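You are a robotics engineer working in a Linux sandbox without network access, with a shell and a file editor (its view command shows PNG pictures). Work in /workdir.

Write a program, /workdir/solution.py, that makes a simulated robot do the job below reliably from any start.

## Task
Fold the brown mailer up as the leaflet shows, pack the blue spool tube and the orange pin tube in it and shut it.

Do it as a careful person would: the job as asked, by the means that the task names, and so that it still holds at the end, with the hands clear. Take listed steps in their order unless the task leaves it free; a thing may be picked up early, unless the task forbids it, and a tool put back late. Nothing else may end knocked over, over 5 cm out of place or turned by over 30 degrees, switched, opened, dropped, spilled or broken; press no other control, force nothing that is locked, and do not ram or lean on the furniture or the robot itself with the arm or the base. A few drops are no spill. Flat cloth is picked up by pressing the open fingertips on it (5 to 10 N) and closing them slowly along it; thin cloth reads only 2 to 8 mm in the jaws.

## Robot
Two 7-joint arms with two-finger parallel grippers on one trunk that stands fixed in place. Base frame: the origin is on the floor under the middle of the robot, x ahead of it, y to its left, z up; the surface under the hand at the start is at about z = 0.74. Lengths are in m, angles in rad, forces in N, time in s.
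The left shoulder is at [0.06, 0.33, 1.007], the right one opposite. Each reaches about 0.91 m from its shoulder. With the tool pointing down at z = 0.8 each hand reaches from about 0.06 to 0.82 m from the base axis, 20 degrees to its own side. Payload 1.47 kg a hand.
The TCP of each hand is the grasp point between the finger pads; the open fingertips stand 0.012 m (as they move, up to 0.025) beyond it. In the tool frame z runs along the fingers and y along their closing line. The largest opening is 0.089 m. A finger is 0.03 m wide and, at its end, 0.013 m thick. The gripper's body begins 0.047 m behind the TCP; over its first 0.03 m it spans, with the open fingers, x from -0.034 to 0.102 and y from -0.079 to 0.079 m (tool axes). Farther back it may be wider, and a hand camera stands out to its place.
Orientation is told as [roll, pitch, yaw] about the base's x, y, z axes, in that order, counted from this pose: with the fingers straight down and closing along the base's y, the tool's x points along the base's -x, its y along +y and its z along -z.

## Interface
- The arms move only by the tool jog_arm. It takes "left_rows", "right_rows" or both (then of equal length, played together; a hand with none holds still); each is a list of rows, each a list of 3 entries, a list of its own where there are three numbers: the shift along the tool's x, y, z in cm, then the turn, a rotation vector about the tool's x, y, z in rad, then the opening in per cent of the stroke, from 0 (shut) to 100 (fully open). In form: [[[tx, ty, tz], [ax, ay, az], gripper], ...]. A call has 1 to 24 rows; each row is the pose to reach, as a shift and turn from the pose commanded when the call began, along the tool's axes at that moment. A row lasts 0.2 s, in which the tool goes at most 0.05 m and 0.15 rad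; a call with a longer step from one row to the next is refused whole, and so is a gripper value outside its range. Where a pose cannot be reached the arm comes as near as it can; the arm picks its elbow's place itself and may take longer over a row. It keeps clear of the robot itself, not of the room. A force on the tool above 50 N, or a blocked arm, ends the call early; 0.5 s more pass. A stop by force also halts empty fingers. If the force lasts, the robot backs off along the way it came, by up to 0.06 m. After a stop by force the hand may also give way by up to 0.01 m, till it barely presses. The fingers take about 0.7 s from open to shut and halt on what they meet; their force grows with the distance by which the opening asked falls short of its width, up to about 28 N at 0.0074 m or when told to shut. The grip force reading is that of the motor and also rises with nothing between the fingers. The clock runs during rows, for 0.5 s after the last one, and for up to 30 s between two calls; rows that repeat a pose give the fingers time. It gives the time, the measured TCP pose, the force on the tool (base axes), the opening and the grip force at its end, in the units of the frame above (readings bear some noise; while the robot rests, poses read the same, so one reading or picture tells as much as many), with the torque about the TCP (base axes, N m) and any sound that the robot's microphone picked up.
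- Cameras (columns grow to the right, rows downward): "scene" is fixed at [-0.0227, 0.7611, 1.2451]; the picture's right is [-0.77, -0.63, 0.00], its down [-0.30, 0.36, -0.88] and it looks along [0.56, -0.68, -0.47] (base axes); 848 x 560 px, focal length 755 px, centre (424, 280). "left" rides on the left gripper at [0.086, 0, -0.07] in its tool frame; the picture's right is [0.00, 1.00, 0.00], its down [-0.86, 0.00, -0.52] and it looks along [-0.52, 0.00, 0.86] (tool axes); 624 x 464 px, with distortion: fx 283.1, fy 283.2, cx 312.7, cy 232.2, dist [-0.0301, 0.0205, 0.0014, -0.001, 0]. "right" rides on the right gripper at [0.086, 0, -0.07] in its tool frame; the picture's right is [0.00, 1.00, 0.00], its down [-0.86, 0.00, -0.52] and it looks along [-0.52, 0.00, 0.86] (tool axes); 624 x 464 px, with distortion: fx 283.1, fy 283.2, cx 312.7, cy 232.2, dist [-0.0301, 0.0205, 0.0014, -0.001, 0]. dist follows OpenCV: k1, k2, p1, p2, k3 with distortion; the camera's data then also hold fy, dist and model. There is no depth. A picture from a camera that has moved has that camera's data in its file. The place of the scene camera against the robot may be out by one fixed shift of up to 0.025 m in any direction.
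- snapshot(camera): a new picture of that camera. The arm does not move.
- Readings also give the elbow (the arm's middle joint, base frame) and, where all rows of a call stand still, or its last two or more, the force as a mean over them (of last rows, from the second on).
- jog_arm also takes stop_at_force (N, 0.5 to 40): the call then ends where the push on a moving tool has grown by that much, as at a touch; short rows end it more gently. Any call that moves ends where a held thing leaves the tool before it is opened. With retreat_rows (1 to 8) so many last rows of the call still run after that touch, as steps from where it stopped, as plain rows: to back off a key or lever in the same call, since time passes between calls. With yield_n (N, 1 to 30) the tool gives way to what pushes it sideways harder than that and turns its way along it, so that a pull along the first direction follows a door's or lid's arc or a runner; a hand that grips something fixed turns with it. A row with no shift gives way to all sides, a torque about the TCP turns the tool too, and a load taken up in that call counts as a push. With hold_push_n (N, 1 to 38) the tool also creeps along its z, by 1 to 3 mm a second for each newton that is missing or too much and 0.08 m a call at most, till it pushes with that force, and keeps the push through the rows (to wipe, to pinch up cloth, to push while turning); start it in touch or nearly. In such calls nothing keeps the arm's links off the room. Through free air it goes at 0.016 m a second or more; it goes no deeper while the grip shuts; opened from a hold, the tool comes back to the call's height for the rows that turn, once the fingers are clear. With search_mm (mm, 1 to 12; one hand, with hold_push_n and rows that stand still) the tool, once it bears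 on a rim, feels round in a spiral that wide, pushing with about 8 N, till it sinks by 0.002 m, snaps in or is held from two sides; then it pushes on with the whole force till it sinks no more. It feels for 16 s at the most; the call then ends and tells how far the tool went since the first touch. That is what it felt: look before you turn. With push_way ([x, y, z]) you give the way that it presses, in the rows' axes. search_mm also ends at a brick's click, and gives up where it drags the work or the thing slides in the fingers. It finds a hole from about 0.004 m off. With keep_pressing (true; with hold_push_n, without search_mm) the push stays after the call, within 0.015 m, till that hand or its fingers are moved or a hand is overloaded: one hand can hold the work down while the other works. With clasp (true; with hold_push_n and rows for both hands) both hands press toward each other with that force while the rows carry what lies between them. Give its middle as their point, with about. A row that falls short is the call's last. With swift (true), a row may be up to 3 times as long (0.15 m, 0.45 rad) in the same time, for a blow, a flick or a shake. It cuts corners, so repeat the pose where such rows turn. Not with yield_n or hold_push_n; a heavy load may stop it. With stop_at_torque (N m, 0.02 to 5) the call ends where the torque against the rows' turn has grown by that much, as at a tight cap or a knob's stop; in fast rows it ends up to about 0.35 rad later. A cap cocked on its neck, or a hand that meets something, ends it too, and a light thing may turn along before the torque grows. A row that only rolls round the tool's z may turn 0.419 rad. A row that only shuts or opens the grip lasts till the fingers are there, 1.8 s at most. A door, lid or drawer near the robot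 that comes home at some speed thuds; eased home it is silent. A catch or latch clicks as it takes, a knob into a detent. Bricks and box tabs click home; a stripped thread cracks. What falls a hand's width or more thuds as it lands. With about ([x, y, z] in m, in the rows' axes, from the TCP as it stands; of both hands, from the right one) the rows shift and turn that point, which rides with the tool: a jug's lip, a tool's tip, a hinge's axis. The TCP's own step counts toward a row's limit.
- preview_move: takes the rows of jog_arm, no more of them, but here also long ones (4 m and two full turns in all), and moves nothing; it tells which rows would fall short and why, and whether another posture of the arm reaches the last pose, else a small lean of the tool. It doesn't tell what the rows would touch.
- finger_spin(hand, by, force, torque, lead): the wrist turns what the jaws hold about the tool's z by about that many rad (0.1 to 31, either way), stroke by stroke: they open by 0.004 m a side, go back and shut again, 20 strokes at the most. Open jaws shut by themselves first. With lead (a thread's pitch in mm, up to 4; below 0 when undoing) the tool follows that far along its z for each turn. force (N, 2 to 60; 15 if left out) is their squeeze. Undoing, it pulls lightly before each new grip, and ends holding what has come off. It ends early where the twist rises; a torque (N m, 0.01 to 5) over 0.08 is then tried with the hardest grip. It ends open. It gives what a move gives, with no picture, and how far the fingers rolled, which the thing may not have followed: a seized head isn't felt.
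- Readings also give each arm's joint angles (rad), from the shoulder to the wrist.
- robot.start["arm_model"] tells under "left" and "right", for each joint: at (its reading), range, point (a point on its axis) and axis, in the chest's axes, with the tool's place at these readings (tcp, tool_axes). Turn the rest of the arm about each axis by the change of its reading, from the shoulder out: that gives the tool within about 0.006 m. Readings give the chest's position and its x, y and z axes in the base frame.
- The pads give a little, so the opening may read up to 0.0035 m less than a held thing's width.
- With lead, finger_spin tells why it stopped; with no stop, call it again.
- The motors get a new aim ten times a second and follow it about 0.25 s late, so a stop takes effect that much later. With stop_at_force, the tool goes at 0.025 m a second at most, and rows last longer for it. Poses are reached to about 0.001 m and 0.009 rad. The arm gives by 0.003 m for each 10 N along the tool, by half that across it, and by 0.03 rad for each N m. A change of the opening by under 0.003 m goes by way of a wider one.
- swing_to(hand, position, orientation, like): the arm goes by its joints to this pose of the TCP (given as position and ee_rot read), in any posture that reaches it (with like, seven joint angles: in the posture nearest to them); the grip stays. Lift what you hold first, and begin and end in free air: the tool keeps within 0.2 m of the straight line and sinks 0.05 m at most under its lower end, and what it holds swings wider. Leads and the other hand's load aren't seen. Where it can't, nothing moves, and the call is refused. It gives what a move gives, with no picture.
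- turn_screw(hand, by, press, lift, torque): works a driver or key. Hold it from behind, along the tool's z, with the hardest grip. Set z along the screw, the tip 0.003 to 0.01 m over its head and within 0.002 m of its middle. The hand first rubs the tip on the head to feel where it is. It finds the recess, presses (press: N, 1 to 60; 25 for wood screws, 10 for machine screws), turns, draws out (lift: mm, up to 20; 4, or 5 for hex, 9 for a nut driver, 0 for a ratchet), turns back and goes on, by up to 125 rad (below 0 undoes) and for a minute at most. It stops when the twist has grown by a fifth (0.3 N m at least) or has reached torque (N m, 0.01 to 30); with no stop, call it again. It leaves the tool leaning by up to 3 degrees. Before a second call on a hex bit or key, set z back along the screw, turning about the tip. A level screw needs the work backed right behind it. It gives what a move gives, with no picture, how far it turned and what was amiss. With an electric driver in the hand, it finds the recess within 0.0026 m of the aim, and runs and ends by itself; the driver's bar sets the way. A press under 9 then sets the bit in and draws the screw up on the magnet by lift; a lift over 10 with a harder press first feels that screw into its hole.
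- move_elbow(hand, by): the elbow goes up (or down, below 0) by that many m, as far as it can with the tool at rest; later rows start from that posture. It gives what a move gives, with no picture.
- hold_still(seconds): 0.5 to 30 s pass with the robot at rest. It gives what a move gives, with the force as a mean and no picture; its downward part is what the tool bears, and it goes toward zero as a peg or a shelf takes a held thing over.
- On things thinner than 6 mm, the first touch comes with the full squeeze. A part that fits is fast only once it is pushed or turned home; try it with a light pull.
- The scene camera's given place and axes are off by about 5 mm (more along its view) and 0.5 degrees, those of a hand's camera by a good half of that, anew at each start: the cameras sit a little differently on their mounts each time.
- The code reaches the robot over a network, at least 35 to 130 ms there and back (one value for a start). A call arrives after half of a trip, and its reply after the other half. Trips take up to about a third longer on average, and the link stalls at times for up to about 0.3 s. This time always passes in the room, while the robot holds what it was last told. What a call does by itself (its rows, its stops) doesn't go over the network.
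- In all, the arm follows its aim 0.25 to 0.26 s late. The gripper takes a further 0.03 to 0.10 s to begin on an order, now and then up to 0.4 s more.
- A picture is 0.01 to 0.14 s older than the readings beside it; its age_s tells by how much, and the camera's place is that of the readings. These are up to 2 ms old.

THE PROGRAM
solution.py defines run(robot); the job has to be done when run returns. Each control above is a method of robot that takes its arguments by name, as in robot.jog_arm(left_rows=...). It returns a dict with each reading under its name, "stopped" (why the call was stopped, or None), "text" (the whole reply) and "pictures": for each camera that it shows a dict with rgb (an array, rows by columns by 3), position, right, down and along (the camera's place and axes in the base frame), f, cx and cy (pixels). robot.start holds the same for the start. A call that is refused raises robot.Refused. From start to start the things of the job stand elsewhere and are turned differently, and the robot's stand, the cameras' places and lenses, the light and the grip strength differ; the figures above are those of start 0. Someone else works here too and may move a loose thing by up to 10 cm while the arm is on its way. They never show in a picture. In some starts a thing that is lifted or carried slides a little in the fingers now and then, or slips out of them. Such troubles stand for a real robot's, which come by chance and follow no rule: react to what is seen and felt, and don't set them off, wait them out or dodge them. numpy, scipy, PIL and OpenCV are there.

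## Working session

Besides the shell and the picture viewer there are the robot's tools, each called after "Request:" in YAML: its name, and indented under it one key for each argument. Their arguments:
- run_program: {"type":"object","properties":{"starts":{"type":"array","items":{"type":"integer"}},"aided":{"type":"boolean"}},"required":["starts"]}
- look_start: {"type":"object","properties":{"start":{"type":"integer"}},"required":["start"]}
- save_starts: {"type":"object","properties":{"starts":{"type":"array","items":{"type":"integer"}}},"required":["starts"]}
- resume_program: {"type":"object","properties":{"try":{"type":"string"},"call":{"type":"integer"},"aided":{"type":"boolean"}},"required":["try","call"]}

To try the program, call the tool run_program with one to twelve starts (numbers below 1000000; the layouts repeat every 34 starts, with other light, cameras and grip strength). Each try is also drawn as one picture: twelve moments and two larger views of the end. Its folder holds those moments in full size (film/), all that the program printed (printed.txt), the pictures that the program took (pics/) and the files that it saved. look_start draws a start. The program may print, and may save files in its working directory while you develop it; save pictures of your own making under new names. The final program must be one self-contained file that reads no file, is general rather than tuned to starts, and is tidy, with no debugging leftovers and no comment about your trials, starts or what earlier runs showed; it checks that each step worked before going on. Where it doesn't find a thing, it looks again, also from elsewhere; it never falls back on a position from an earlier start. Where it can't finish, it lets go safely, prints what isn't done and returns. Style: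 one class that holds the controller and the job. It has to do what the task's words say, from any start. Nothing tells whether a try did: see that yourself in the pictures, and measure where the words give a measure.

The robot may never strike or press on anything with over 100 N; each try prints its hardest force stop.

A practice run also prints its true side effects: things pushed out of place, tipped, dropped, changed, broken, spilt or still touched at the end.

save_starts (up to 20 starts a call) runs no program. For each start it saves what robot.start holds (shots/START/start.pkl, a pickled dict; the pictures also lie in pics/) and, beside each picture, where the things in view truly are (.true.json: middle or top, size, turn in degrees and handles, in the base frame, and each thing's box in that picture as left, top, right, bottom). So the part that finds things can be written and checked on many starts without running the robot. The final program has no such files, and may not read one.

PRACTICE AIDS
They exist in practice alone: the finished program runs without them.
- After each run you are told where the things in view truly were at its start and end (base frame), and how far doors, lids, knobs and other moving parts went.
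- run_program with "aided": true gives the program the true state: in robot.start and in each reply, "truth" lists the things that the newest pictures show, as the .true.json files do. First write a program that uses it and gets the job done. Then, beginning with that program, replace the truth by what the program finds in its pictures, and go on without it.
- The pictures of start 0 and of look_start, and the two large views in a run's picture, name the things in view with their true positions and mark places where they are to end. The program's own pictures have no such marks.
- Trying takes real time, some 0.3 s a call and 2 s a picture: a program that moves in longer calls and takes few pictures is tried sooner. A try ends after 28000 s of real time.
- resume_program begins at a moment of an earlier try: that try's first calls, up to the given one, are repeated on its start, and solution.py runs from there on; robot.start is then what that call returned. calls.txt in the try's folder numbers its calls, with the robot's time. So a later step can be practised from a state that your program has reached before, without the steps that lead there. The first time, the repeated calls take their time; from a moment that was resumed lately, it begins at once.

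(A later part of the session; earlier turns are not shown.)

```bash
cd /workdir; cat src/e_lay.py
```

```text
    # Finding the things and laying them out

    def survey(self):
        """Find the blank, calibrate the cameras on it from two sides, and map the table."""
        slack = np.r_[30, 30, 15, np.full(16, 0.3)]
        for ahead in (470, 560, 420):
            self.mounts, self.mounts_known = 0 * self.mounts, np.diag(MOUNT_SLACK.ravel() ** -2)
            self.bring({"left": pose((-200, ahead, 300), (0, 10), -90), "right": pose((200, ahead, 300), (0, 10), 270)})
            overview = [self.view(camera) for camera in CAMERAS]
            state = self.search(overview, np.r_[0, 580, 0, 0 * self.state[3:]], (420, 240, 180), (30, 30, 15))
            first = self.fit(overview, state, slack, True)
            x, y = np.clip(first.state[:2], (-120, 480), (120, 600))
            self.bring({"left": pose((x - 150, y, 220), spin=90), "right": pose((x + 150, y, 220), spin=90)})
            views = [self.view(camera) for camera in CAMERAS]
            second = self.fit(views, first.state, slack, True)
            if min(first.share, second.share) > 0.75:
                break
        else:
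            raise Unfinished("no flat blank is to be seen")
        self.state = second.state
        for view in overview:
            self.aim(view)
        self.map_table(overview + views, views[:2])

    def map_table(self, views, facing_robot):
        """Find the table's edge and ends, what of it is clear, and the place for folding."""
        xs, ys = GRID[0, :, 0], GRID[:, 0, 1]
        near = cells_showing(facing_robot, *TABLE_TINT)[:, abs(xs) < 450]
        self.edge = np.median(ys[near.argmax(0)[near.any(0)]]) - CELL / 2
        table = cells_showing(views, *TABLE_TINT)
        self.sides = xs[table[(ys > self.edge) & (ys < self.edge + 250)].mean(0) > 0.3][[0, -1]]
        self.clear = table | cells_showing(views, 0, 0) & grown(mailer_footprint(self.state), 10, 10)
        for tube in (BLUE, ORANGE):
            self.tubes[tube.name] = place = self.find_tube(tube, views)
            self.clear |= grown(footprint(tube_points(tube, place)), 25, 25)
        self.clear = cv2.morphologyEx(self.clear, cv2.MORPH_CLOSE, np.ones((7, 7), np.uint8))
        self.clear[ys < self.edge] = 0
        blocked = (ys > self.edge + 280) & (self.clear[:, abs(xs + 40) < 75].mean(1) < 0.8)
        self.home = vec(-40, max(self.edge + 40, min(self.edge + 78, ys[blocked].min() - 275, 412)), 0)
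        self.stand = vec(-40, max(445, self.home[1]), 0)
        self.foot = self.find_foot()

    def find_foot(self):
        """The ends of the longest straight stretch at which the clear table ends behind the blank."""
        xs, ys = GRID[0, :, 0], GRID[:, 0, 1]
        beyond = ys > self.edge + 250
        points = np.c_[xs, ys[beyond][self.clear[beyond].argmin(0)] - CELL / 2]
        points = points[abs(xs - self.flap_corners(self.state).mean(0)[0]) < 300]
        pairs = [pair for apart in (30, 45, 60) for pair in zip(points, points[apart:])]
        run = max((points[abs((points - a) @ turn_z(bearing(b - a))[:2, 1]) < CELL] for a, b in pairs), key=len)
        return np.c_[run[[0, -1], 0], np.polyval(np.polyfit(*run.T, 1), run[[0, -1], 0])]

    @staticmethod
    def flap_corners(place):
        return (corners((-62, 62), (258,), (0,)) @ turn_z(place[2]).T)[:, :2] + place[:2]

    def against_foot(self, points):
        """Points in the room, as how far they lie along the foot from its left end and how far behind it."""
        return (points - self.foot[0]) @ turn_z(bearing(self.foot[1] - self.foot[0]))[:2, :2]

    def sunk(self):
        """How far the blank's flap runs in under what stands behind it."""
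        along, depth = self.against_foot(self.flap_corners(self.state)).T
        return depth[(0 < along) & (along < self.against_foot(self.foot[1])[0])].max(initial=-100)

    def wedged(self):
        return self.sunk() > 6

    def flap_in_the_open(self):
        """Whether clear table is seen behind the end of the blank's flap."""
        strip = corners((-50, 50), (272, 282), (0,)) @ turn_z(self.state[2]).T + np.r_[self.state[:2], 0]
        return self.clear[footprint(strip) > 0].mean() > 0.7

    def next_stroke(self, place):
        """Where one stroke takes the blank: first toward the table's edge, then round its middle."""
        def middle(p):
            return p[:2] + 55 * vec(-sin(p[2]), cos(p[2]))

        shift, swivel = middle(self.home) - middle(place), np.clip(-place[2], -45, 45)
        if shift[1] < -25 and (abs(swivel) > 8 or abs(shift[0]) > 40):
            shift[0] = swivel = 0
        goal = np.r_[middle(place) + shift / max(1, np.linalg.norm(shift) / 130), place[2] + swivel]
        return np.r_[2 * goal[:2] - middle(goal), goal[2]]

    def needed_room(self):
        """The cells that the blank sweeps on its way home, and that the hands need round it there."""
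        cells = footprint(corners((-330, 330), (self.home[1] - self.stand[1] - 110, 135), (0,)) + self.stand)
        place = self.state[:3]
        for _ in range(7):
            goal = self.next_stroke(place)
            for between in np.linspace(place, goal, 8):
                cells |= mailer_footprint(np.r_[between, self.state[3:]])
            place = goal
        return cells

    def in_the_way(self, tube):
        place = self.tubes[tube.name]
        return (grown(footprint(tube_points(tube, place)), 20, 20) & self.needed_room()).any()

    def parking_place(self, tube):
        """The nearest place where a tube, pointing ahead, is out of the way and easy to reach."""
        bad = grown(self.needed_room(), 50, tube.length / 2 + 35) | grown(1 - self.clear, 60, tube.length / 2 + 25)
        if tube.hand == "right":
            bad |= GRID[..., 0] > self.sides[1] - 105
        distance = np.linalg.norm(GRID[..., :2] - shoulder(tube.hand), axis=2)
        cost = np.linalg.norm(GRID[..., :2] - self.tubes[tube.name][:2], axis=2)
        cost += 2 * np.maximum(0, self.edge + 130 - GRID[..., 1])
        cost[(bad > 0) | (distance > 670) | (distance < 340) | (GRID[..., 0] * shoulder(tube.hand)[0] < 0)] = np.inf
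        if np.isinf(cost.min()):
            raise Unfinished(f"there is no room to put the {tube.name} aside")
        return GRID[np.unravel_index(cost.argmin(), cost.shape)]

    def park(self, tube):
        """Move a tube that lies in the way, or too far off for an upright hand."""
        def done():
            return not self.in_the_way(tube) and np.linalg.norm(self.tubes[tube.name][:2] - shoulder(tube.hand)) < 690

        def step():
            goal = self.parking_place(tube)
            held = self.pick(tube, by_ends=False)
            pitch = np.degrees(np.arcsin(tcp(held)[1][2, 0]))
            down = pose((goal[0], goal[1], held[2] + 1), (0, -pitch), 90, held[6])
            self.swing(tube.hand, raised(down, 55))
            self.set_down(tube, [raised(down, 15)], down, 50)
            self.jog({tube.hand: [raised(self.aimed[tube.hand], 110)]})

        def check():
            self.tubes[tube.name] = self.find_tube(tube, [self.view(tube.hand)])

        self.achieve(f"the {tube.name} is in the way", done, step, check, 7)

    def free_blank(self):
        """Pry the blank loose if its flap is caught under the leaflet. Each try begins with both at rest."""
        def step():
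            self.pry(extra=np.clip(-self.against_foot(first_foot)[1], 0, 25))

        def check():
            for _ in range(5):
                before = vec(self.sunk(), self.state[2])
                self.survey()
                if self.flap_in_the_open() or (abs(before - (self.sunk(), self.state[2])) < (4, 1.5)).all():
                    return

        first_foot = self.foot.mean(0)
        if self.wedged():
            check()
            self.achieve("the blank is caught under the leaflet", self.flap_in_the_open, step, check, 9)

    def pry(self, extra):
        """Draw a wedged blank out by both its wings, and the leaflet back toward its place by extra.

        The fingers slide in as wedges between the wings and the leaflet's board. Then the hands rock
        upright, so that their sides hold the board back while the fingers draw on.
        """
        self.side = "left"
        sunk = min(self.sunk(), 47) if self.wedged() else 47
        entry = np.interp(sunk, (25, 40), (125, 150))
        way = np.array([touching((-out, 258 - sunk - before, 0), UP, lean, 109) for out, before, lean in (
            (entry, 17, (9, -28)), (entry, 1, (9, -28)), (123, -3, (9, -28)),
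            (105, 9, (-10, -11)), (105, 52 + extra, (-4, 7)), (105, 75 + extra, (-4, 7)))])
        above = moved(way[0], 0, -30, 110)
        self.bring({"left": self.in_room(above), "right": self.in_room(mirrored(above))})
        self.track([self.view(camera) for camera in CAMERAS])
        for heights, speed in (((20,), 40), ((7, 7, -6), 10)):
            down = [raised(way[0], height) for height in heights]
            self.move(down, list(map(mirrored, down)), speed=speed, hold=1)
        try:
            self.draw_out(way, tight=sunk < 35)
        finally:
            self.jog({hand: [self.measured(hand), moved(self.measured(hand), 0, -15, 25)] for hand in HANDS}, speed=10)
        self.back_off(*HANDS)

    def draw_out(self, way, tight):
        """Take the fingers along the way of prying, no faster than the wrists can bear.

        A tight flap creeps out slowly, and a slight twisting keeps the hands from sticking on the board meanwhile.
        """
        marks, progress = (0, 3, 10, 16, 22, 25), 0
        pace, most_strain, twist = (0.5, 2.2, 4) if tight else (1, 3, 0)
        for step in range(300):
            goal, rocking = vec(*(np.interp(progress, marks, column) for column in way.T)), progress > marks[3]
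            goal[5] += twist * rocking * (-1) ** step
            self.press_toward(goal, np.interp(progress, (0, 3, 6, 13, 16, 22, 25), (8, 12, 21, 21, 25, 25, 15)),
                              5 if rocking else 10)
            if any(p[2] > touching(2.2 * UP, UP, p[3:5], p[5])[2] for p in map(self.measured, HANDS)):
                raise Setback("a finger came off its wing")
            if progress >= marks[-1]:
                return
            strain = max(abs(self.reading[hand + "_wrist_torque"][1]) for hand in HANDS)
            progress += pace * np.clip(most_strain - strain, -0.5, 1)

    def press_toward(self, goal, push, sideways):
        """Take both hands, mirrored and pushing down, to a pose, making up for their give (sideways by so much)."""
        least, most, ways = vec(-sideways, -14, -4, 0, 0, 0, 0), vec(sideways, 14, 1.2, 0, 0, 0, 0), {}
        for hand, p in zip(HANDS, map(self.in_room, (goal, mirrored(goal)))):
            error, p = p - self.measured(hand), raised(p, -push / 1.6)
            error[2] = 0.3 * (self.force(hand)[2] - push)
            ways[hand] = [p + np.clip(self.aimed[hand] + 0.7 * error - p, least, most)]
        self.jog(ways, speed=8, turn_rate=5, hold=1)

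    def drag(self):
        """Slide the flat blank one stroke toward home, under a finger of each hand."""
        start = self.state[:3].copy()
        goal = self.next_stroke(start)
        goal += np.clip(0.2 * (goal - start), (-12, -12, -5), (12, 12, 5))
        spots = [(x * k, y) for x, y in ((120, 0), (180, 0), (50, 0), (55, -80), (108, -76), (55, 80), (108, 78),
                                         (45, 160), (100, 165)) for k in (-1, 1)]

        def ends(spot):
            return np.array([place[:2] + turn_z(place[2])[:2, :2] @ spot for place in (start, goal)])

        def merit(pair):
            left, right = map(ends, pair)
            far = max(np.linalg.norm(way - shoulder(hand), axis=1).max() for hand, way in zip(HANDS, (left, right)))
            near = min(left[:, 1].min(), right[:, 1].min())
            return (min((right - left)[:, 0].min(), 235) - 4 * max(0, max(self.edge + 30, 380) - near)
                    - max(0, far - 660) - 0.1 * abs(ends(np.mean(pair, 0) - (0, 20)) - (start[:2], goal[:2])).max()
                    - 0.05 * np.linalg.norm(np.subtract(*pair)))

        ways = {}
        for hand, spot in zip(HANDS, max(((a, b) for a in spots for b in spots), key=merit)):
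            lean = reaching_lean(hand, ends(spot)[0])
            way = [carried(pose((*spot, 3)), place[:2], place[2]) for place in np.linspace(start, goal, 5)]
            ways[hand] = [touching(p[:3], UP, lean, 90 + p[5] - (start[2] + goal[2]) / 2) for p in way]
        self.bring({hand: raised(way[0], 110) for hand, way in ways.items()})
        self.jog({hand: [raised(way[0], 12)] for hand, way in ways.items()}, hold=1)
        self.jog({hand: [raised(way[0], -6)] for hand, way in ways.items()}, speed=6, hold=1)
        self.jog({hand: [raised(p, -6) for p in way[1:]] for hand, way in ways.items()}, speed=12, turn_rate=3.5, hold=1)
        self.jog({hand: [raised(way[-1], 15), raised(way[-1], 140)] for hand, way in ways.items()})
        self.state[:3] = start + 0.82 * (goal - start)

    def bring(self, poses):
        """Take both hands to room poses side by side, first the one that moves away from the other."""
        order = HANDS if poses["left"][0] < self.aimed["left"][0] else HANDS[::-1]
        for hand in order:
            self.swing(hand, poses[hand])

    def at_home(self, leeway=1):
        return (abs(self.state[:3] - self.home) < leeway * vec(10, 5, 2)).all()

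    def lay_out(self):
        """Put the tubes aside and the blank square to the table's edge, with its front wall over it."""
        def step():
            for tube in (BLUE, ORANGE):
                self.park(tube)
            self.drag()

        def check():
            views = [self.view(camera) for camera in CAMERAS]
            try:
                self.track(views, calibrate=True)
            except Setback:
                self.survey()

        for tube in (BLUE, ORANGE):
            self.park(tube)
        self.free_blank()
        self.achieve("the blank does not slide into place", self.at_home, step, check, 12)
        self.look(*HANDS, calibrate=True)

    # Handling the tubes

    def find_tube(self, tube, views, perched=False):
        """The place of a tube, from these views or else from further ones."""
        sign = np.sign(shoulder(tube.hand)[0])
        for x, y in ((300, 480), (150, 620), (350, 620), (50, 480), (None, None)):
            place = self.tube_in(views, tube, perched)
            if place is not None:
                return place
            if x:
                self.jog({tube.hand: [raised(self.aimed[tube.hand], max(0, 260 - self.aimed[tube.hand][2]))]})
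                self.swing(tube.hand, pose((sign * x, y, 290), (0, 0), 90 + 180 * sign))
                views = [self.view(camera) for camera in CAMERAS]
        raise Unfinished(f"the {tube.name} is not to be seen")

    def grip(self, tube, by_ends, gap, back=0):
        """The room pose that takes a tube by its sides or its ends, drawn back by so much along the fingers."""
        place, easy = self.tubes[tube.name], 53 if tube.hand == "left" else 127
        lean = reaching_lean(tube.hand, place)
        spin = easy + wrap(place[2] + 90 * by_ends - easy, 180)
        axes = tool_axes(lean, spin)
        height = max(10, 6 + FINGER * abs(axes[2, 0]) + (gap / 2 + 7) * abs(axes[2, 1]))
        return pose(np.r_[place[:2], 13] + axes[:, 2] * ((height - 13) / axes[2, 2] - back), lean, spin, gap)

    def elbow_room(self, tube, by_ends):
        """How far the mailer stays from the hand that would take a tube."""
        edges = on_panels(panel_frames(self.state), MODEL.edge_panel, MODEL.edge)
        return min(clearance(self.grip(tube, by_ends, OPEN, back), edges[edges[:, 2] > 10]) for back in (0, 50, 100))

    def pick(self, tube, by_ends):
        """Take a tube from the table by its sides or its ends, and lift it. Gives the pose of the grip."""
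        hand, width, wide = (tube.hand, tube.length, OPEN) if by_ends else (tube.hand, TUBE_WIDTH, 55)

        def above(distance):
            return self.grip(tube, by_ends, wide, distance)

        for distance in (120, 55, 55, 55):
            before = self.tubes[tube.name]
            if distance > 100 or np.linalg.norm((above(distance) - self.aimed[hand])[:6]) > 90:
                self.swing(hand, above(120))
            self.jog({hand: [above(distance)]}, hold=1)
            self.tubes[tube.name] = self.find_tube(tube, [self.view(hand)])
            if self.fold("back") > 60 and self.elbow_room(tube, by_ends) < 5:
                raise Setback("the box is in the way")
            if distance < 100 and np.linalg.norm(self.tubes[tube.name][:2] - before[:2]) < 6:
                break
        self.jog({hand: [above(26)]}, hold=1)
        self.jog({hand: [above(0)]}, stop_at_force=8)
        self.jog({hand: [self.grip(tube, by_ends, width - 8)]}, speed=4, hold=4)
        if abs(self.gap(hand) - width) > 4:
            raise Setback("the grip missed")
        held = self.aimed[hand]
        self.jog({hand: [raised(held, 65)]}, speed=20)
        return held

    def carry(self, tube, way, speed):
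        """Take a held tube along a way of room poses."""
        self.jog({tube.hand: way}, speed=speed, hold=1)
        if self.gap(tube.hand) < way[-1][6] + 3:
            raise Setback("the tube slipped out")

    def set_down(self, tube, way, down, gap):
        """Lower a held tube along a way of room poses until it is down, and open to gap."""
        hand = tube.hand
        self.carry(tube, way, 20)
        if self.touch(hand, down, 10) > 15:
            raise Setback("something is under the tube")
        self.jog({hand: [opened(self.aimed[hand], gap)]}, hold=3)

    def in_box(self, tube):
        """Points on a tube's edges, in the mailer's frame."""
        return (tube_points(tube, self.tubes[tube.name]) - np.r_[self.state[:2], 0]) @ turn_z(self.state[2])

    def inside(self, tube):
        return (abs(self.in_box(tube).mean(0)[:2]) < (95, 58)).all()

    def berth(self, tube):
        """The y at which a tube is to lie across the box: the blue one behind, the orange one before it."""
        return 11 if tube is BLUE else np.clip(self.in_box(BLUE)[:, 1].min() - 22, -27, -22)

    def stowed(self, tube):
        """Whether a tube leaves room for the lid, its wings and its flap, and for the tube that is to follow."""
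        points = self.in_box(tube)
        front = -13 if tube is BLUE and not self.inside(ORANGE) else -43
        return ((-73, front, -20) < points).all() and (points < (73, 58, 58)).all()

    def lay_in(self, tube):
        """Carry a tube from the table into the box."""
        gap, y = self.pick(tube, by_ends=tube is ORANGE)[6], self.berth(tube)
        self.track([self.view(self.helper), self.view("scene")])
        if tube is BLUE:
            lean, spin, wide = (0, -24), 0, 33
            way = [(-245, 15, 80), (-165, -8, 100), (0, -17, 100), (0, -7, 70), (0, 6, 40), (0, y, 27)]
        else:
            lean, spin, wide = (0, -4), -90, OPEN
            way = [(-245, 5, 80), (-185, -22, 95), (0, y - 4, 95), (0, y - 3, 70), (0, y, 28), (0, y, 14)]
        way = [self.in_room(pose(point, lean, spin, gap)) for point in way]
        self.swing(tube.hand, way[0])
        self.carry(tube, way[1:3], 40)
        self.set_down(tube, way[3:5], way[5], wide)
        self.jog({tube.hand: [opened(p, wide) for p in way[3:1:-1]]}, speed=20)
        self.move(pose((-190, -40, 150), (0, 0), spin, wide))

    def make_room(self, tube):
        """Slide the box away from a tube that lies too close to it to be taken."""
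        x = self.tubes[tube.name][0]
        self.side = "left" if x < self.stand[0] else "right"
        self.hold_front()
        try:
            self.slide_to(vec(x + 250 * np.sign(self.stand[0] - x), self.stand[1], 0))
        finally:
            self.release_front()

    def work_in_box(self, x, *points):
        """Steady the box and bring the hand of the side on which x lies. Gives points as that hand has them."""
        self.side = "left" if x < 0 else "right"
        self.steady_box(pose((92, -36, 63), (28, -8), 0))
        self.reach(pose((-190, -30, 150), (-8, 0), -75))
        return [p * (1 if x < 0 else -1, 1, 1) for p in points]

    def leave_box(self):
        self.move(raised(self.pose_of(self.worker), 80), speed=20)
        self.move(pose((-190, -30, 150), (-8, 0), -75), [raised(self.pose_of(self.helper), 40), pose((200, -40, 150))])

    def topple(self, tube):
        """Sweep a finger over the walls, to tip in a tube that stands upright or leans on one of them."""
        points = self.in_box(tube)
        high, foot = points[points[:, 2] > 60], points[points[:, 2].argsort()[:4]].mean(0)
        outmost = high[abs(high[:, 0]).argmax(), 0]
        high, = self.work_in_box(outmost if abs(outmost) > 80 else foot[0], high)
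        first = high[high[:, 0] < high[:, 0].min() + 30].mean(0)
        y = np.clip(first[1], -36, 25)
        start = pose((high[:, 0].min() - 28, y, 66), (-10, -np.clip(0.55 * (y + 26), 0, 30)), -75)
        self.move([raised(start, 75), start], hold=1)
        self.move(moved(start, np.clip(first[0] + 20, -52, 20) - start[0]), speed=8, hold=1)
        self.leave_box()

    def settle(self, tube):
        """Slide a tube that lies amiss in the box toward its berth, under a finger near one of its ends."""
        def finger(x, y, z):
            lean = np.interp(x, (-68, -48), (16, -6)), -np.clip(0.55 * (y + 26), 0, 30)
            return touching((x, y, z), UP, lean, -75)

        axis = self.in_box(tube).reshape(5, 4, 3).mean(1)
        spots = axis[1::2][axis[1::2, 0].argsort()]
        goals = corners((-tube.length / 4, tube.length / 4), (self.berth(tube),), (16,))
        index = (np.linalg.norm((goals - spots)[:, :2], axis=1) - 2 * spots[:, 2]).argmax()
        if abs(spots[1, 1] - spots[0, 1]) > spots[1, 0] - spots[0, 0]:
            index = abs(goals - spots)[:, 1].argmin()
            goals[index, 0] = axis[2, 0] - 50 * np.sign(axis[2, 0])
        spot, goal = self.work_in_box(spots[index, 0] + goals[index, 0], spots[index], goals[index])
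        x, y = np.clip(spot[:2], (-66, -29), (15, 28))
        self.move([finger(-55, y, 130), finger(x, y, 105), finger(x, y, 78)], hold=1)
        self.touch(self.worker, self.in_room(finger(x, y, 22)), 5)
        self.bear_down(self.helper, 18)
        self.bear_down(self.worker, 8)
        end = np.clip((x, y) + 1.15 * (goal - spot)[:2], (-66, -31), (15, 28))
        self.move(self.pose_of(self.worker) + finger(*end, 0) - finger(x, y, 0), speed=4, hold=2)
        self.leave_box()

    def pack(self, *tubes):
        """Get tubes into the box from wherever they lie."""
        def step():
            tube = max((tube for tube in tubes if not self.stowed(tube)),
                       key=lambda tube: (self.inside(tube), tube is ORANGE))
            self.side = tube.hand
            if self.inside(tube):
                (self.topple if self.in_box(tube)[:, 2].max() > 74 else self.settle)(tube)
            elif self.elbow_room(tube, by_ends=tube is ORANGE) < 15:
                self.make_room(tube)
            else:
                self.lay_in(tube)

        def check():
            views = self.look(*HANDS)
            above = pose((-88, -25, 154), (-25, 0), 0, OPEN)
            self.move(above, mirrored(above), hold=1)
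            views += [self.view(hand) for hand in HANDS]
            self.move(self.outlook, mirrored(self.outlook))
            for tube in tubes:
                self.tubes[tube.name] = self.find_tube(tube, views, perched=True)

        self.achieve(f"the {tubes[-1].name} does not lie in the box", lambda: all(map(self.stowed, tubes)), step, check, 12)
```

Request:
run_program:
  starts: [0,14,22,48,56,82]
  aided: true

```text
start 0: the program ran to its end; ended at 926 s after 498 calls; force stops 0; side effects: none; picture: runs/079_start0/film.png
truly, at the start (base frame, m): brown mailer middle [0.44, 0.126, 0.742], turned -102.0 degrees; blue spool tube middle [0.382, 0.394, 0.753], turned 134.0 degrees; brown mailer inside top [0.444, 0.125, 0.743], turned -102.0 degrees; orange pin tube middle [0.481, -0.125, 0.753], turned 177.0 degrees; brown mailer left inner wall middle [0.478, 0.305, 0.742], turned to 0.1 degrees (shut 90.0, open 0.0); brown mailer left wall top middle [0.471, 0.273, 0.742], turned to -0.2 degrees (shut 90.0, open 0.0); brown mailer right inner wall middle [0.403, -0.053, 0.742], turned to 0.1 degrees (shut 90.0, open 0.0); brown mailer left outer wall middle [0.464, 0.241, 0.742], turned to -0.4 degrees (shut 90.0, open 0.0); brown mailer right wall top middle [0.409, -0.022, 0.742], turned to 0.1 degrees (shut 90.0, open 0.0); brown mailer right back ear middle [0.496, 0.004, 0.742], turned to 0.8 degrees (shut 90.0, open 0.0); brown mailer right outer wall middle [0.416, 0.01, 0.741], turned to 0.4 degrees (shut 90.0, open 0.0); brown mailer left front ear middle [0.384, 0.247, 0.742], turned to -0.0 degrees (shut 90.0, open 0.0); brown mailer left back ear middle [0.54, 0.215, 0.742], turned to -0.0 degrees (shut 90.0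, open 0.0); brown mailer right lid wing middle [0.577, -0.004, 0.742], turned to 0.5 degrees (shut 90.0, open 0.0); brown mailer right front ear middle [0.34, 0.037, 0.742], turned to 0.6 degrees (shut 90.0, open 0.0); brown mailer back wall middle [0.52, 0.109, 0.742], turned to -0.0 degrees (shut 90.0, open 0.0)
truly, at the end (base frame, m): brown mailer middle [0.488, 0.022, 0.741], turned -89.0 degrees; brown mailer right wall top middle [0.489, -0.064, 0.8], turned to 92.6 degrees (shut 90.0, open 0.0); brown mailer left wall top middle [0.487, 0.107, 0.8], turned to 92.7 degrees (shut 90.0, open 0.0); brown mailer right lid wing middle [0.49, -0.055, 0.777], turned to 90.2 degrees (shut 90.0, open 0.0); brown mailer right outer wall middle [0.489, -0.067, 0.771], turned to 89.5 degrees (shut 90.0, open 0.0); brown mailer left outer wall middle [0.487, 0.11, 0.771], turned to 89.5 degrees (shut 90.0, open 0.0); brown mailer right inner wall middle [0.489, -0.06, 0.771], turned to 86.7 degrees (shut 90.0, open 0.0); brown mailer left inner wall middle [0.487, 0.103, 0.771], turned to 86.6 degrees (shut 90.0, open 0.0); brown mailer lid middle [0.488, 0.022, 0.798], turned to 91.4 degrees (shut 90.0, open 0.0); brown mailer back wall middle [0.539, 0.022, 0.771], turned to 91.3 degrees (shut 90.0, open 0.0); brown mailer front wall middle [0.436, 0.021, 0.771], turned to 89.1 degrees (shut 90.0, open 0.0); leaflet middle [0.774, 0.031, 0.873], turned -95.0 degrees
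truly, parts that move: brown mailer left inner wall turns from 90 (shut) to 0 (open) degrees: 0.1 at the start, 0.1 to 108.7 on the way, 86.6 at the end; brown mailer left wall top turns from 90 (shut) to 0 (open) degrees: -0.2 at the start, -0.3 to 97.7 on the way, 92.7 at the end; brown mailer right inner wall turns from 90 (shut) to 0 (open) degrees: 0.1 at the start, 0 to 108.9 on the way, 86.7 at the end; brown mailer left outer wall turns from 90 (shut) to 0 (open) degrees: -0.4 at the start, -0.6 to 90.4 on the way, 89.5 at the end; brown mailer right wall top turns from 90 (shut) to 0 (open) degrees: 0.1 at the start, -0.4 to 99.2 on the way, 92.6 at the end; brown mailer right back ear turns from 90 (shut) to 0 (open) degrees: 0.8 at the start, -37.2 to 155.7 on the way, 89.5 at the end; brown mailer right outer wall turns from 90 (shut) to 0 (open) degrees: 0.4 at the start, -0.2 to 90.5 on the way, 89.5 at the end; brown mailer left front ear turns from 90 (shut) to 0 (open) degrees: -0 at the start, -5.8 to 161.2 on the way, 89.4 at the end
The mailer is folded, packed and shut.

start 14: the program ran to its end; ended at 1068 s after 667 calls; force stops 0; side effects: none; picture: runs/079_start14/film.png
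truly, at the start (base frame, m): brown mailer middle [0.492, -0.027, 0.742], turned -88.0 degrees; blue spool tube middle [0.482, 0.264, 0.753], turned 66.0 degrees; brown mailer inside top [0.496, -0.027, 0.744], turned -88.0 degrees; orange pin tube middle [0.416, -0.441, 0.753], turned 117.0 degrees; brown mailer left inner wall middle [0.485, 0.155, 0.742], turned to 0.1 degrees (shut 90.0, open 0.0); brown mailer left wall top middle [0.487, 0.123, 0.742], turned to 0.1 degrees (shut 90.0, open 0.0); brown mailer left front ear middle [0.409, 0.077, 0.742], turned to 1.2 degrees (shut 90.0, open 0.0); brown mailer left outer wall middle [0.488, 0.09, 0.742], turned to 0.8 degrees (shut 90.0, open 0.0); brown mailer left back ear middle [0.568, 0.083, 0.742], turned to 0.6 degrees (shut 90.0, open 0.0); brown mailer front wall middle [0.412, -0.031, 0.742], turned to -0.0 degrees (shut 90.0, open 0.0); brown mailer left lid wing middle [0.649, 0.077, 0.742], turned to 0.6 degrees (shut 90.0, open 0.0); brown mailer back wall middle [0.574, -0.024, 0.742], turned to -0.0 degrees (shut 90.0, open 0.0); brown mailer right front ear middle [0.417, -0.138, 0.743], turned to -0.0 degrees (shut 90.0, open 0.0); brown mailer right inner wall middle [0.5, -0.21, 0.744], turned to -0.0 degrees (shut 90.0, open 0.0); brown mailer right wall top middle [0.498, -0.178, 0.743], turned to -0.1 degrees (shut 90.0, open 0.0); brown mailer right outer wall middle [0.497, -0.145, 0.743], turned to -0.4 degrees (shut 90.0, open 0.0)
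truly, at the end (base frame, m): brown mailer middle [0.488, 0.021, 0.741], turned -89.0 degrees; brown mailer right wall top middle [0.489, -0.064, 0.8], turned to 93.3 degrees (shut 90.0, open 0.0); brown mailer left wall top middle [0.487, 0.106, 0.8], turned to 93.3 degrees (shut 90.0, open 0.0); brown mailer right lid wing middle [0.49, -0.056, 0.777], turned to 89.2 degrees (shut 90.0, open 0.0); brown mailer left lid wing middle [0.488, 0.097, 0.777], turned to 92.0 degrees (shut 90.0, open 0.0); brown mailer right outer wall middle [0.489, -0.068, 0.771], turned to 89.5 degrees (shut 90.0, open 0.0); brown mailer left outer wall middle [0.487, 0.109, 0.771], turned to 89.5 degrees (shut 90.0, open 0.0); brown mailer right inner wall middle [0.489, -0.061, 0.771], turned to 86.0 degrees (shut 90.0, open 0.0); brown mailer left inner wall middle [0.487, 0.102, 0.771], turned to 86.0 degrees (shut 90.0, open 0.0); brown mailer lid middle [0.488, 0.021, 0.798], turned to 91.4 degrees (shut 90.0, open 0.0); brown mailer back wall middle [0.539, 0.022, 0.771], turned to 91.3 degrees (shut 90.0, open 0.0); brown mailer front wall middle [0.436, 0.02, 0.771], turned to 89.1 degrees (shut 90.0, open 0.0); leaflet middle [0.836, -0.071, 0.873], turned -88.0 degrees
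truly, parts that move: brown mailer left inner wall turns from 90 (shut) to 0 (open) degrees: 0.1 at the start, -0.1 to 108.6 on the way, 86 at the end; brown mailer left wall top turns from 90 (shut) to 0 (open) degrees: 0.1 at the start, -0.2 to 98.1 on the way, 93.3 at the end; brown mailer left front ear turns from 90 (shut) to 0 (open) degrees: 1.2 at the start, -5 to 159.3 on the way, 89.4 at the end; brown mailer left outer wall turns from 90 (shut) to 0 (open) degrees: 0.8 at the start, -0.1 to 90.4 on the way, 89.5 at the end; brown mailer left back ear turns from 90 (shut) to 0 (open) degrees: 0.6 at the start, -34.1 to 152.3 on the way, 89.5 at the end; brown mailer front wall turns from 90 (shut) to 0 (open) degrees: -0 at the start, -0 to 137.2 on the way, 89.1 at the end; brown mailer left lid wing turns from 90 (shut) to 0 (open) degrees: 0.6 at the start, -0.9 to 157.5 on the way, 92 at the end; brown mailer back wall turns from 90 (shut) to 0 (open) degrees: -0 at the start, -0.3 to 149.9 on the way, 91.3 at the end
The mailer is folded, packed and shut.

start 22: the program ran to its end; ended at 884 s after 483 calls; force stops 1, the hardest at 50 N; side effects: none; picture: runs/079_start22/film.png
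truly, at the start (base frame, m): brown mailer middle [0.474, 0.183, 0.742], turned -119.0 degrees; blue spool tube middle [0.413, 0.409, 0.753], turned -59.0 degrees; brown mailer inside top [0.477, 0.181, 0.744], turned -119.0 degrees; orange pin tube middle [0.483, -0.335, 0.753], turned -20.0 degrees; brown mailer right back ear middle [0.491, 0.051, 0.742], turned to 0.9 degrees (shut 90.0, open 0.0); brown mailer right lid wing middle [0.566, 0.019, 0.742], turned to 0.6 degrees (shut 90.0, open 0.0); brown mailer right inner wall middle [0.385, 0.023, 0.742], turned to 0.1 degrees (shut 90.0, open 0.0); brown mailer right wall top middle [0.4, 0.051, 0.742], turned to 0.1 degrees (shut 90.0, open 0.0); brown mailer right outer wall middle [0.416, 0.08, 0.742], turned to 0.7 degrees (shut 90.0, open 0.0); brown mailer back wall middle [0.545, 0.144, 0.742], turned to -0.0 degrees (shut 90.0, open 0.0); brown mailer lid middle [0.614, 0.105, 0.743], turned to 0.2 degrees (shut 90.0, open 0.0); brown mailer right front ear middle [0.352, 0.128, 0.742], turned to 0.8 degrees (shut 90.0, open 0.0); brown mailer tuck flap middle [0.68, 0.069, 0.744], turned to 1.7 degrees (shut 90.0, open 0.0); brown mailer front wall middle [0.403, 0.222, 0.742], turned to -0.0 degrees (shut 90.0, open 0.0); leaflet middle [0.782, 0.045, 0.873], turned -101.0 degrees; brown mailer left front ear middle [0.456, 0.316, 0.743], turned to -0.0 degrees (shut 90.0, open 0.0)
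truly, at the end (base frame, m): brown mailer middle [0.489, 0.018, 0.741], turned -89.0 degrees; brown mailer right wall top middle [0.49, -0.067, 0.8], turned to 91.6 degrees (shut 90.0, open 0.0); brown mailer left wall top middle [0.488, 0.104, 0.8], turned to 92.6 degrees (shut 90.0, open 0.0); brown mailer right lid wing middle [0.491, -0.057, 0.777], turned to 93.2 degrees (shut 90.0, open 0.0); brown mailer right outer wall middle [0.49, -0.07, 0.771], turned to 89.5 degrees (shut 90.0, open 0.0); brown mailer left outer wall middle [0.488, 0.107, 0.771], turned to 89.5 degrees (shut 90.0, open 0.0); brown mailer right inner wall middle [0.49, -0.063, 0.772], turned to 87.7 degrees (shut 90.0, open 0.0); brown mailer left inner wall middle [0.489, 0.1, 0.771], turned to 86.7 degrees (shut 90.0, open 0.0); brown mailer lid middle [0.49, 0.018, 0.798], turned to 91.3 degrees (shut 90.0, open 0.0); brown mailer back wall middle [0.54, 0.019, 0.771], turned to 91.3 degrees (shut 90.0, open 0.0); brown mailer front wall middle [0.437, 0.018, 0.771], turned to 88.4 degrees (shut 90.0, open 0.0); leaflet middle [0.796, 0.045, 0.873], turned -101.0 degrees
truly, parts that move: brown mailer right back ear turns from 90 (shut) to 0 (open) degrees: 0.9 at the start, -32.8 to 164.1 on the way, 89.4 at the end; brown mailer right lid wing turns from 90 (shut) to 0 (open) degrees: 0.6 at the start, -2.6 to 159.5 on the way, 93.2 at the end; brown mailer right inner wall turns from 90 (shut) to 0 (open) degrees: 0.1 at the start, -0.1 to 109.9 on the way, 87.7 at the end; brown mailer right wall top turns from 90 (shut) to 0 (open) degrees: 0.1 at the start, -0.3 to 99.1 on the way, 91.6 at the end; brown mailer right outer wall turns from 90 (shut) to 0 (open) degrees: 0.7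 at the start, -0.2 to 90.4 on the way, 89.5 at the end; brown mailer back wall turns from 90 (shut) to 0 (open) degrees: -0 at the start, -0.2 to 149.5 on the way, 91.3 at the end; brown mailer lid turns from 90 (shut) to 0 (open) degrees: 0.2 at the start, -3.4 to 91.4 on the way, 91.3 at the end; brown mailer right front ear turns from 90 (shut) to 0 (open) degrees: 0.8 at the start, -6 to 156.7 on the way, 89.5 at the end
The mailer is folded, packed and shut.

start 48: the program ran to its end; ended at 1067 s after 640 calls; force stops 0; side effects: none; picture: runs/079_start48/film.png
truly, at the start (base frame, m): brown mailer middle [0.492, -0.027, 0.742], turned -88.0 degrees; blue spool tube middle [0.482, 0.264, 0.753], turned 66.0 degrees; brown mailer inside top [0.496, -0.027, 0.744], turned -88.0 degrees; orange pin tube middle [0.416, -0.441, 0.753], turned 117.0 degrees; brown mailer right inner wall middle [0.5, -0.21, 0.744], turned to -0.0 degrees (shut 90.0, open 0.0); brown mailer right wall top middle [0.498, -0.178, 0.743], turned to -0.1 degrees (shut 90.0, open 0.0); brown mailer right outer wall middle [0.497, -0.145, 0.743], turned to -0.4 degrees (shut 90.0, open 0.0); brown mailer left wall top middle [0.487, 0.123, 0.742], turned to 0.1 degrees (shut 90.0, open 0.0); brown mailer left inner wall middle [0.485, 0.155, 0.742], turned to 0.1 degrees (shut 90.0, open 0.0); brown mailer left outer wall middle [0.488, 0.09, 0.742], turned to 0.8 degrees (shut 90.0, open 0.0); brown mailer left front ear middle [0.409, 0.077, 0.742], turned to 1.2 degrees (shut 90.0, open 0.0); brown mailer right front ear middle [0.417, -0.138, 0.743], turned to -0.0 degrees (shut 90.0, open 0.0); brown mailer right back ear middle [0.576, -0.132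, 0.743], turned to -0.0 degrees (shut 90.0, open 0.0); brown mailer left back ear middle [0.568, 0.083, 0.742], turned to 0.6 degrees (shut 90.0, open 0.0); brown mailer front wall middle [0.412, -0.031, 0.742], turned to -0.0 degrees (shut 90.0, open 0.0); brown mailer right lid wing middle [0.657, -0.12, 0.743], turned to -0.0 degrees (shut 90.0, open 0.0)
truly, at the end (base frame, m): brown mailer middle [0.491, 0.022, 0.741], turned -88.0 degrees; brown mailer right wall top middle [0.493, -0.063, 0.8], turned to 93.4 degrees (shut 90.0, open 0.0); brown mailer left wall top middle [0.488, 0.107, 0.8], turned to 89.4 degrees (shut 90.0, open 0.0); brown mailer right lid wing middle [0.494, -0.055, 0.777], turned to 90.8 degrees (shut 90.0, open 0.0); brown mailer right outer wall middle [0.493, -0.066, 0.771], turned to 89.5 degrees (shut 90.0, open 0.0); brown mailer left outer wall middle [0.488, 0.111, 0.771], turned to 89.5 degrees (shut 90.0, open 0.0); brown mailer right inner wall middle [0.493, -0.059, 0.771], turned to 85.9 degrees (shut 90.0, open 0.0); brown mailer left inner wall middle [0.488, 0.103, 0.772], turned to 89.9 degrees (shut 90.0, open 0.0); brown mailer lid middle [0.491, 0.022, 0.798], turned to 91.4 degrees (shut 90.0, open 0.0); brown mailer back wall middle [0.541, 0.024, 0.771], turned to 91.3 degrees (shut 90.0, open 0.0); brown mailer front wall middle [0.439, 0.021, 0.771], turned to 89.1 degrees (shut 90.0, open 0.0); brown mailer tuck flap middle [0.442, 0.021, 0.77], turned to 88.2 degrees (shut 90.0, open 0.0); leaflet middle [0.838, -0.069, 0.873], turned -89.0 degrees
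truly, parts that move: brown mailer right inner wall turns from 90 (shut) to 0 (open) degrees: -0 at the start, -0 to 108.6 on the way, 85.9 at the end; brown mailer right wall top turns from 90 (shut) to 0 (open) degrees: -0.1 at the start, -0.3 to 98.8 on the way, 93.4 at the end; brown mailer right outer wall turns from 90 (shut) to 0 (open) degrees: -0.4 at the start, -0.4 to 90.4 on the way, 89.5 at the end; brown mailer left wall top turns from 90 (shut) to 0 (open) degrees: 0.1 at the start, -0.1 to 98.4 on the way, 89.4 at the end; brown mailer left inner wall turns from 90 (shut) to 0 (open) degrees: 0.1 at the start, -0 to 109.1 on the way, 89.9 at the end; brown mailer left outer wall turns from 90 (shut) to 0 (open) degrees: 0.8 at the start, -0.1 to 90.4 on the way, 89.5 at the end; brown mailer left front ear turns from 90 (shut) to 0 (open) degrees: 1.2 at the start, -5.4 to 159.8 on the way, 89.4 at the end; brown mailer right front ear turns from 90 (shut) to 0 (open) degrees: -0 at the start, -5.4 to 158.4 on the way, 89.4 at the end
The mailer is folded, packed and shut.

start 56: the program ran to its end; ended at 972 s after 536 calls; force stops 2, the hardest at 50 N; side effects: none; picture: runs/079_start56/film.png
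truly, at the start (base frame, m): brown mailer middle [0.474, 0.183, 0.742], turned -119.0 degrees; blue spool tube middle [0.413, 0.409, 0.753], turned -59.0 degrees; brown mailer inside top [0.477, 0.181, 0.744], turned -119.0 degrees; orange pin tube middle [0.483, -0.335, 0.753], turned -20.0 degrees; brown mailer right inner wall middle [0.385, 0.024, 0.742], turned to 0.1 degrees (shut 90.0, open 0.0); brown mailer right back ear middle [0.491, 0.051, 0.742], turned to 0.9 degrees (shut 90.0, open 0.0); brown mailer left front ear middle [0.456, 0.316, 0.744], turned to -0.0 degrees (shut 90.0, open 0.0); brown mailer right wall top middle [0.4, 0.051, 0.742], turned to 0.1 degrees (shut 90.0, open 0.0); brown mailer right lid wing middle [0.566, 0.019, 0.742], turned to 0.6 degrees (shut 90.0, open 0.0); brown mailer left inner wall middle [0.562, 0.343, 0.743], turned to -0.0 degrees (shut 90.0, open 0.0); brown mailer left wall top middle [0.547, 0.315, 0.743], turned to -0.2 degrees (shut 90.0, open 0.0); brown mailer right outer wall middle [0.416, 0.08, 0.742], turned to 0.7 degrees (shut 90.0, open 0.0); brown mailer left outer wall middle [0.531, 0.287, 0.743], turned to -0.5 degrees (shut 90.0, open 0.0); brown mailer right front ear middle [0.352, 0.128, 0.742], turned to 0.8 degrees (shut 90.0, open 0.0); brown mailer front wall middle [0.403, 0.223, 0.742], turned to -0.0 degrees (shut 90.0, open 0.0); brown mailer back wall middle [0.545, 0.144, 0.742], turned to -0.0 degrees (shut 90.0, open 0.0)
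truly, at the end (base frame, m): brown mailer middle [0.489, 0.022, 0.741], turned -89.0 degrees; brown mailer right wall top middle [0.49, -0.063, 0.8], turned to 89.1 degrees (shut 90.0, open 0.0); brown mailer left wall top middle [0.487, 0.108, 0.8], turned to 93.0 degrees (shut 90.0, open 0.0); brown mailer right lid wing middle [0.491, -0.054, 0.777], turned to 90.5 degrees (shut 90.0, open 0.0); brown mailer right outer wall middle [0.49, -0.066, 0.771], turned to 89.5 degrees (shut 90.0, open 0.0); brown mailer left outer wall middle [0.487, 0.111, 0.771], turned to 89.5 degrees (shut 90.0, open 0.0); brown mailer right inner wall middle [0.49, -0.059, 0.772], turned to 90.2 degrees (shut 90.0, open 0.0); brown mailer left inner wall middle [0.488, 0.104, 0.771], turned to 86.3 degrees (shut 90.0, open 0.0); brown mailer lid middle [0.489, 0.022, 0.798], turned to 91.4 degrees (shut 90.0, open 0.0); brown mailer front wall middle [0.437, 0.022, 0.771], turned to 89.0 degrees (shut 90.0, open 0.0); brown mailer back wall middle [0.539, 0.023, 0.771], turned to 91.3 degrees (shut 90.0, open 0.0); leaflet middle [0.793, 0.044, 0.873], turned -102.0 degrees
truly, parts that move: brown mailer right inner wall turns from 90 (shut) to 0 (open) degrees: 0.1 at the start, 0 to 109.2 on the way, 90.2 at the end; brown mailer right back ear turns from 90 (shut) to 0 (open) degrees: 0.9 at the start, -36.6 to 159 on the way, 89.5 at the end; brown mailer left front ear turns from 90 (shut) to 0 (open) degrees: -0 at the start, -7 to 158.8 on the way, 89.4 at the end; brown mailer right wall top turns from 90 (shut) to 0 (open) degrees: 0.1 at the start, -0.4 to 99.1 on the way, 89.1 at the end; brown mailer right lid wing turns from 90 (shut) to 0 (open) degrees: 0.6 at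 the start, -2.7 to 155.4 on the way, 90.5 at the end; brown mailer left inner wall turns from 90 (shut) to 0 (open) degrees: -0 at the start, -0.1 to 108.7 on the way, 86.3 at the end; brown mailer left wall top turns from 90 (shut) to 0 (open) degrees: -0.2 at the start, -0.3 to 98.7 on the way, 93 at the end; brown mailer right outer wall turns from 90 (shut) to 0 (open) degrees: 0.7 at the start, -0.4 to 90.5 on the way, 89.5 at the end
The mailer is folded, packed and shut.

start 82: the program ran to its end; ended at 1143 s after 713 calls; force stops 1, the hardest at 50 N; side effects: none; picture: runs/079_start82/film.png
truly, at the start (base frame, m): brown mailer middle [0.492, -0.027, 0.742], turned -88.0 degrees; blue spool tube middle [0.482, 0.264, 0.753], turned 66.0 degrees; brown mailer inside top [0.496, -0.027, 0.744], turned -88.0 degrees; orange pin tube middle [0.416, -0.441, 0.753], turned 117.0 degrees; brown mailer left outer wall middle [0.488, 0.09, 0.742], turned to 0.8 degrees (shut 90.0, open 0.0); brown mailer left front ear middle [0.409, 0.077, 0.742], turned to 1.2 degrees (shut 90.0, open 0.0); brown mailer left wall top middle [0.487, 0.123, 0.742], turned to 0.1 degrees (shut 90.0, open 0.0); brown mailer left inner wall middle [0.485, 0.155, 0.742], turned to 0.1 degrees (shut 90.0, open 0.0); brown mailer left back ear middle [0.568, 0.083, 0.742], turned to 0.6 degrees (shut 90.0, open 0.0); brown mailer front wall middle [0.412, -0.031, 0.742], turned to -0.0 degrees (shut 90.0, open 0.0); brown mailer back wall middle [0.574, -0.024, 0.742], turned to -0.0 degrees (shut 90.0, open 0.0); brown mailer left lid wing middle [0.649, 0.077, 0.742], turned to 0.6 degrees (shut 90.0, open 0.0); brown mailer lid middle [0.653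, -0.021, 0.742], turned to -0.0 degrees (shut 90.0, open 0.0); brown mailer right front ear middle [0.417, -0.138, 0.743], turned to -0.0 degrees (shut 90.0, open 0.0); brown mailer right outer wall middle [0.497, -0.145, 0.743], turned to -0.4 degrees (shut 90.0, open 0.0); brown mailer right inner wall middle [0.5, -0.21, 0.744], turned to -0.0 degrees (shut 90.0, open 0.0)
truly, at the end (base frame, m): brown mailer middle [0.488, 0.023, 0.741], turned -87.0 degrees; brown mailer right wall top middle [0.492, -0.062, 0.801], turned to 85.8 degrees (shut 90.0, open 0.0); brown mailer left wall top middle [0.484, 0.108, 0.8], turned to 92.2 degrees (shut 90.0, open 0.0); brown mailer right lid wing middle [0.493, -0.054, 0.777], turned to 90.4 degrees (shut 90.0, open 0.0); brown mailer right outer wall middle [0.492, -0.066, 0.771], turned to 89.5 degrees (shut 90.0, open 0.0); brown mailer left outer wall middle [0.484, 0.111, 0.771], turned to 89.5 degrees (shut 90.0, open 0.0); brown mailer right inner wall middle [0.492, -0.059, 0.772], turned to 93.4 degrees (shut 90.0, open 0.0); brown mailer left inner wall middle [0.484, 0.104, 0.771], turned to 87.1 degrees (shut 90.0, open 0.0); brown mailer lid middle [0.488, 0.023, 0.798], turned to 91.3 degrees (shut 90.0, open 0.0); brown mailer back wall middle [0.539, 0.025, 0.771], turned to 91.3 degrees (shut 90.0, open 0.0); brown mailer front wall middle [0.436, 0.02, 0.771], turned to 89.1 degrees (shut 90.0, open 0.0); leaflet middle [0.838, -0.067, 0.873], turned -89.0 degrees
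truly, parts that move: brown mailer left outer wall turns from 90 (shut) to 0 (open) degrees: 0.8 at the start, -0.4 to 90.4 on the way, 89.5 at the end; brown mailer left front ear turns from 90 (shut) to 0 (open) degrees: 1.2 at the start, -4.5 to 157.3 on the way, 89.4 at the end; brown mailer left wall top turns from 90 (shut) to 0 (open) degrees: 0.1 at the start, -0.1 to 98.9 on the way, 92.2 at the end; brown mailer left inner wall turns from 90 (shut) to 0 (open) degrees: 0.1 at the start, -0.1 to 109.4 on the way, 87.1 at the end; brown mailer left back ear turns from 90 (shut) to 0 (open) degrees: 0.6 at the start, -34.7 to 149.1 on the way, 89.4 at the end; brown mailer front wall turns from 90 (shut) to 0 (open) degrees: -0 at the start, -0 to 136.9 on the way, 89.1 at the end; brown mailer back wall turns from 90 (shut) to 0 (open) degrees: -0 at the start, -0.3 to 150 on the way, 91.3 at the end; brown mailer left lid wing turns from 90 (shut) to 0 (open) degrees: 0.6 at the start, -2.7 to 158.6 on the way, 92.4 at the end
The mailer is folded, packed and shut.
```

```bash
cd /workdir; cp -r src src_079; for s in 0 14 22 48 56 82; do echo "--- $s"; grep "^t[0-9]\|SETB\|PRINT" runs/079_start$s/log.txt | cut -c1-170; done
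```

```text
--- 0
t21 SUNK 43 open False  tknan lidnan wnan/0 pz-740
t84 SUNK 46 open False  tknan lidnan wnan/0 pz-740
t106 SUNK 46 open False  tknan lidnan wnan/0 pz-740
t146 DRAWN tight=False L(-31 774 -5) h0/-0 k0 fl -30 -28 tk1 lid-0 w-0/0 pz1 (-2 9 15) T0.4 z-0.0 a5 (0 8 14) T0.3 z0.1 a5
t175 SUNK -36 open True  tknan lid-0 w-0/0 pz1
  SETBACK stopped (left hand): the held thing left the tool; the commanded pose is now the measured one
PRINT The mailer is folded, packed and shut.
--- 14
t14 SUNK 21 open False  tknan lidnan w1/nan pz-740
  SETBACK stopped (left hand): the held thing left the tool; the commanded pose is now the measured one
  SETBACK the tube slipped out
t101 SUNK 22 open False  tknan lidnan wnan/nan pz-740
t373 DRAWN tight=True L(71 836 2) h0/-0 k0 fl -32 -30 tk1 lid-0 w0/-0 pz1 (3 6 14) T0.3 z-0.2 a5 (3 3 16) T0.2 z0.1 a5
t402 SUNK -37 open True  tknan lidnan w0/-0 pz1
PRINT The mailer is folded, packed and shut.
--- 22
t15 SUNK 37 open False  tknan lidnan wnan/1 pz3
t78 SUNK 46 open False  tknan lidnan wnan/1 pz3
t101 SUNK 46 open False  tknan lidnan wnan/1 pz3
t126 DRAWN tight=False L(-46 794 -13) h0/-0 k0 fl 49 49 tk1 lid-1 w-2/-2 pz4 (0 2 2) T0.1 z2.5 a-25 (1 1 5) T0.1 z3.4 a-23
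  SETBACK stopped in row 1 (right hand): the force on the tool passed its limit at 50 N (the readings are from after the stop); the commanded pose is now the me
t155 SUNK 46 open False  tknan lidnan wnan/-1 pz4
t192 DRAWN tight=False L(-45 796 -11) h0/-0 k0 fl -32 -32 tk1 lid0 w0/-0 pz1 (-2 7 13) T0.3 z-0.1 a6 (-0 9 13) T0.3 z-0.0 a4
t221 SUNK -38 open True  tknan lidnan w0/-0 pz1
PRINT The mailer is folded, packed and shut.
--- 48
t15 SUNK 21 open False  tknan lidnan w1/nan pz-740
  SETBACK stopped (left hand): the held thing left the tool; the commanded pose is now the measured one
t81 SUNK 21 open False  tknan lidnan wnan/nan pz-740
t357 DRAWN tight=True L(69 838 1) h0/-0 k0 fl -32 -28 tk1 lid0 w-0/-0 pz1 (-1 8 14) T0.3 z0.0 a5 (-1 6 13) T0.2 z0.0 a5
t387 SUNK -35 open True  tknan lidnan w-0/-0 pz1
PRINT The mailer is folded, packed and shut.
--- 56
t20 SUNK 41 open False  tknan lidnan wnan/1 pz-740
t84 SUNK 45 open False  tknan lidnan wnan/1 pz-740
t107 SUNK 46 open False  tknan lidnan wnan/1 pz-740
t136 DRAWN tight=False L(-47 786 -13) h0/-0 k0 fl 43 45 tk2 lid-1 w-2/-2 pz3 (1 -3 13) T0.2 z2.5 a-10 (0 -1 3) T0.7 z2.8 a-14
  SETBACK stopped in row 2 (right hand): the force on the tool passed its limit at 50 N (the readings are from after the stop); the commanded pose is now the me
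t165 SUNK 46 open False  tknan lidnan wnan/-1 pz3
t199 DRAWN tight=False L(-46 785 -13) h0/-0 k0 fl 43 51 tk1 lid0 w-2/-2 pz4 (-1 -1 6) T0.1 z3.1 a-1 (5 -5 17) T0.1 z3.4 a-4
  SETBACK stopped in row 3 (left hand): the force on the tool passed its limit at 50 N (the readings are from after the stop); the commanded pose is now the mea
t228 SUNK 47 open False  tknan lidnan wnan/-1 pz4
t268 DRAWN tight=False L(-44 793 -12) h0/-0 k0 fl -29 -29 tk1 lid0 w-0/-0 pz1 (-2 8 15) T0.3 z0.1 a6 (-1 8 15) T0.3 z-0.2 a4
t297 SUNK -37 open True  tknan lidnan w-0/-0 pz1
PRINT The mailer is folded, packed and shut.
--- 82
t14 SUNK 22 open False  tknan lidnan w1/nan pz-740
t58 SUNK 22 open False  tknan lidnan wnan/-0 pz-740
t322 DRAWN tight=True L(67 829 2) h0/-0 k0 fl 51 43 tk2 lid-0 w-3/-2 pz4 (-0 -0 4) T0.1 z3.6 a-1 (4 -3 12) T0.2 z3.4 a-1
  SETBACK stopped in row 3 (right hand): the force on the tool passed its limit at 50 N (the readings are from after the stop); the commanded pose is now the me
t351 SUNK 47 open False  tknan lidnan w-1/nan pz4
t372 SUNK 47 open False  tknan lidnan w-1/nan pz4
t409 DRAWN tight=False L(67 838 1) h0/-0 k0 fl -32 -30 tk1 lid0 w-0/-0 pz1 (-2 8 14) T0.4 z-0.0 a5 (-3 8 15) T0.3 z-0.1 a5
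t437 SUNK -37 open True  tknan lidnan w-0/-0 pz1
  SETBACK the tube slipped out
PRINT The mailer is folded, packed and shut.
```

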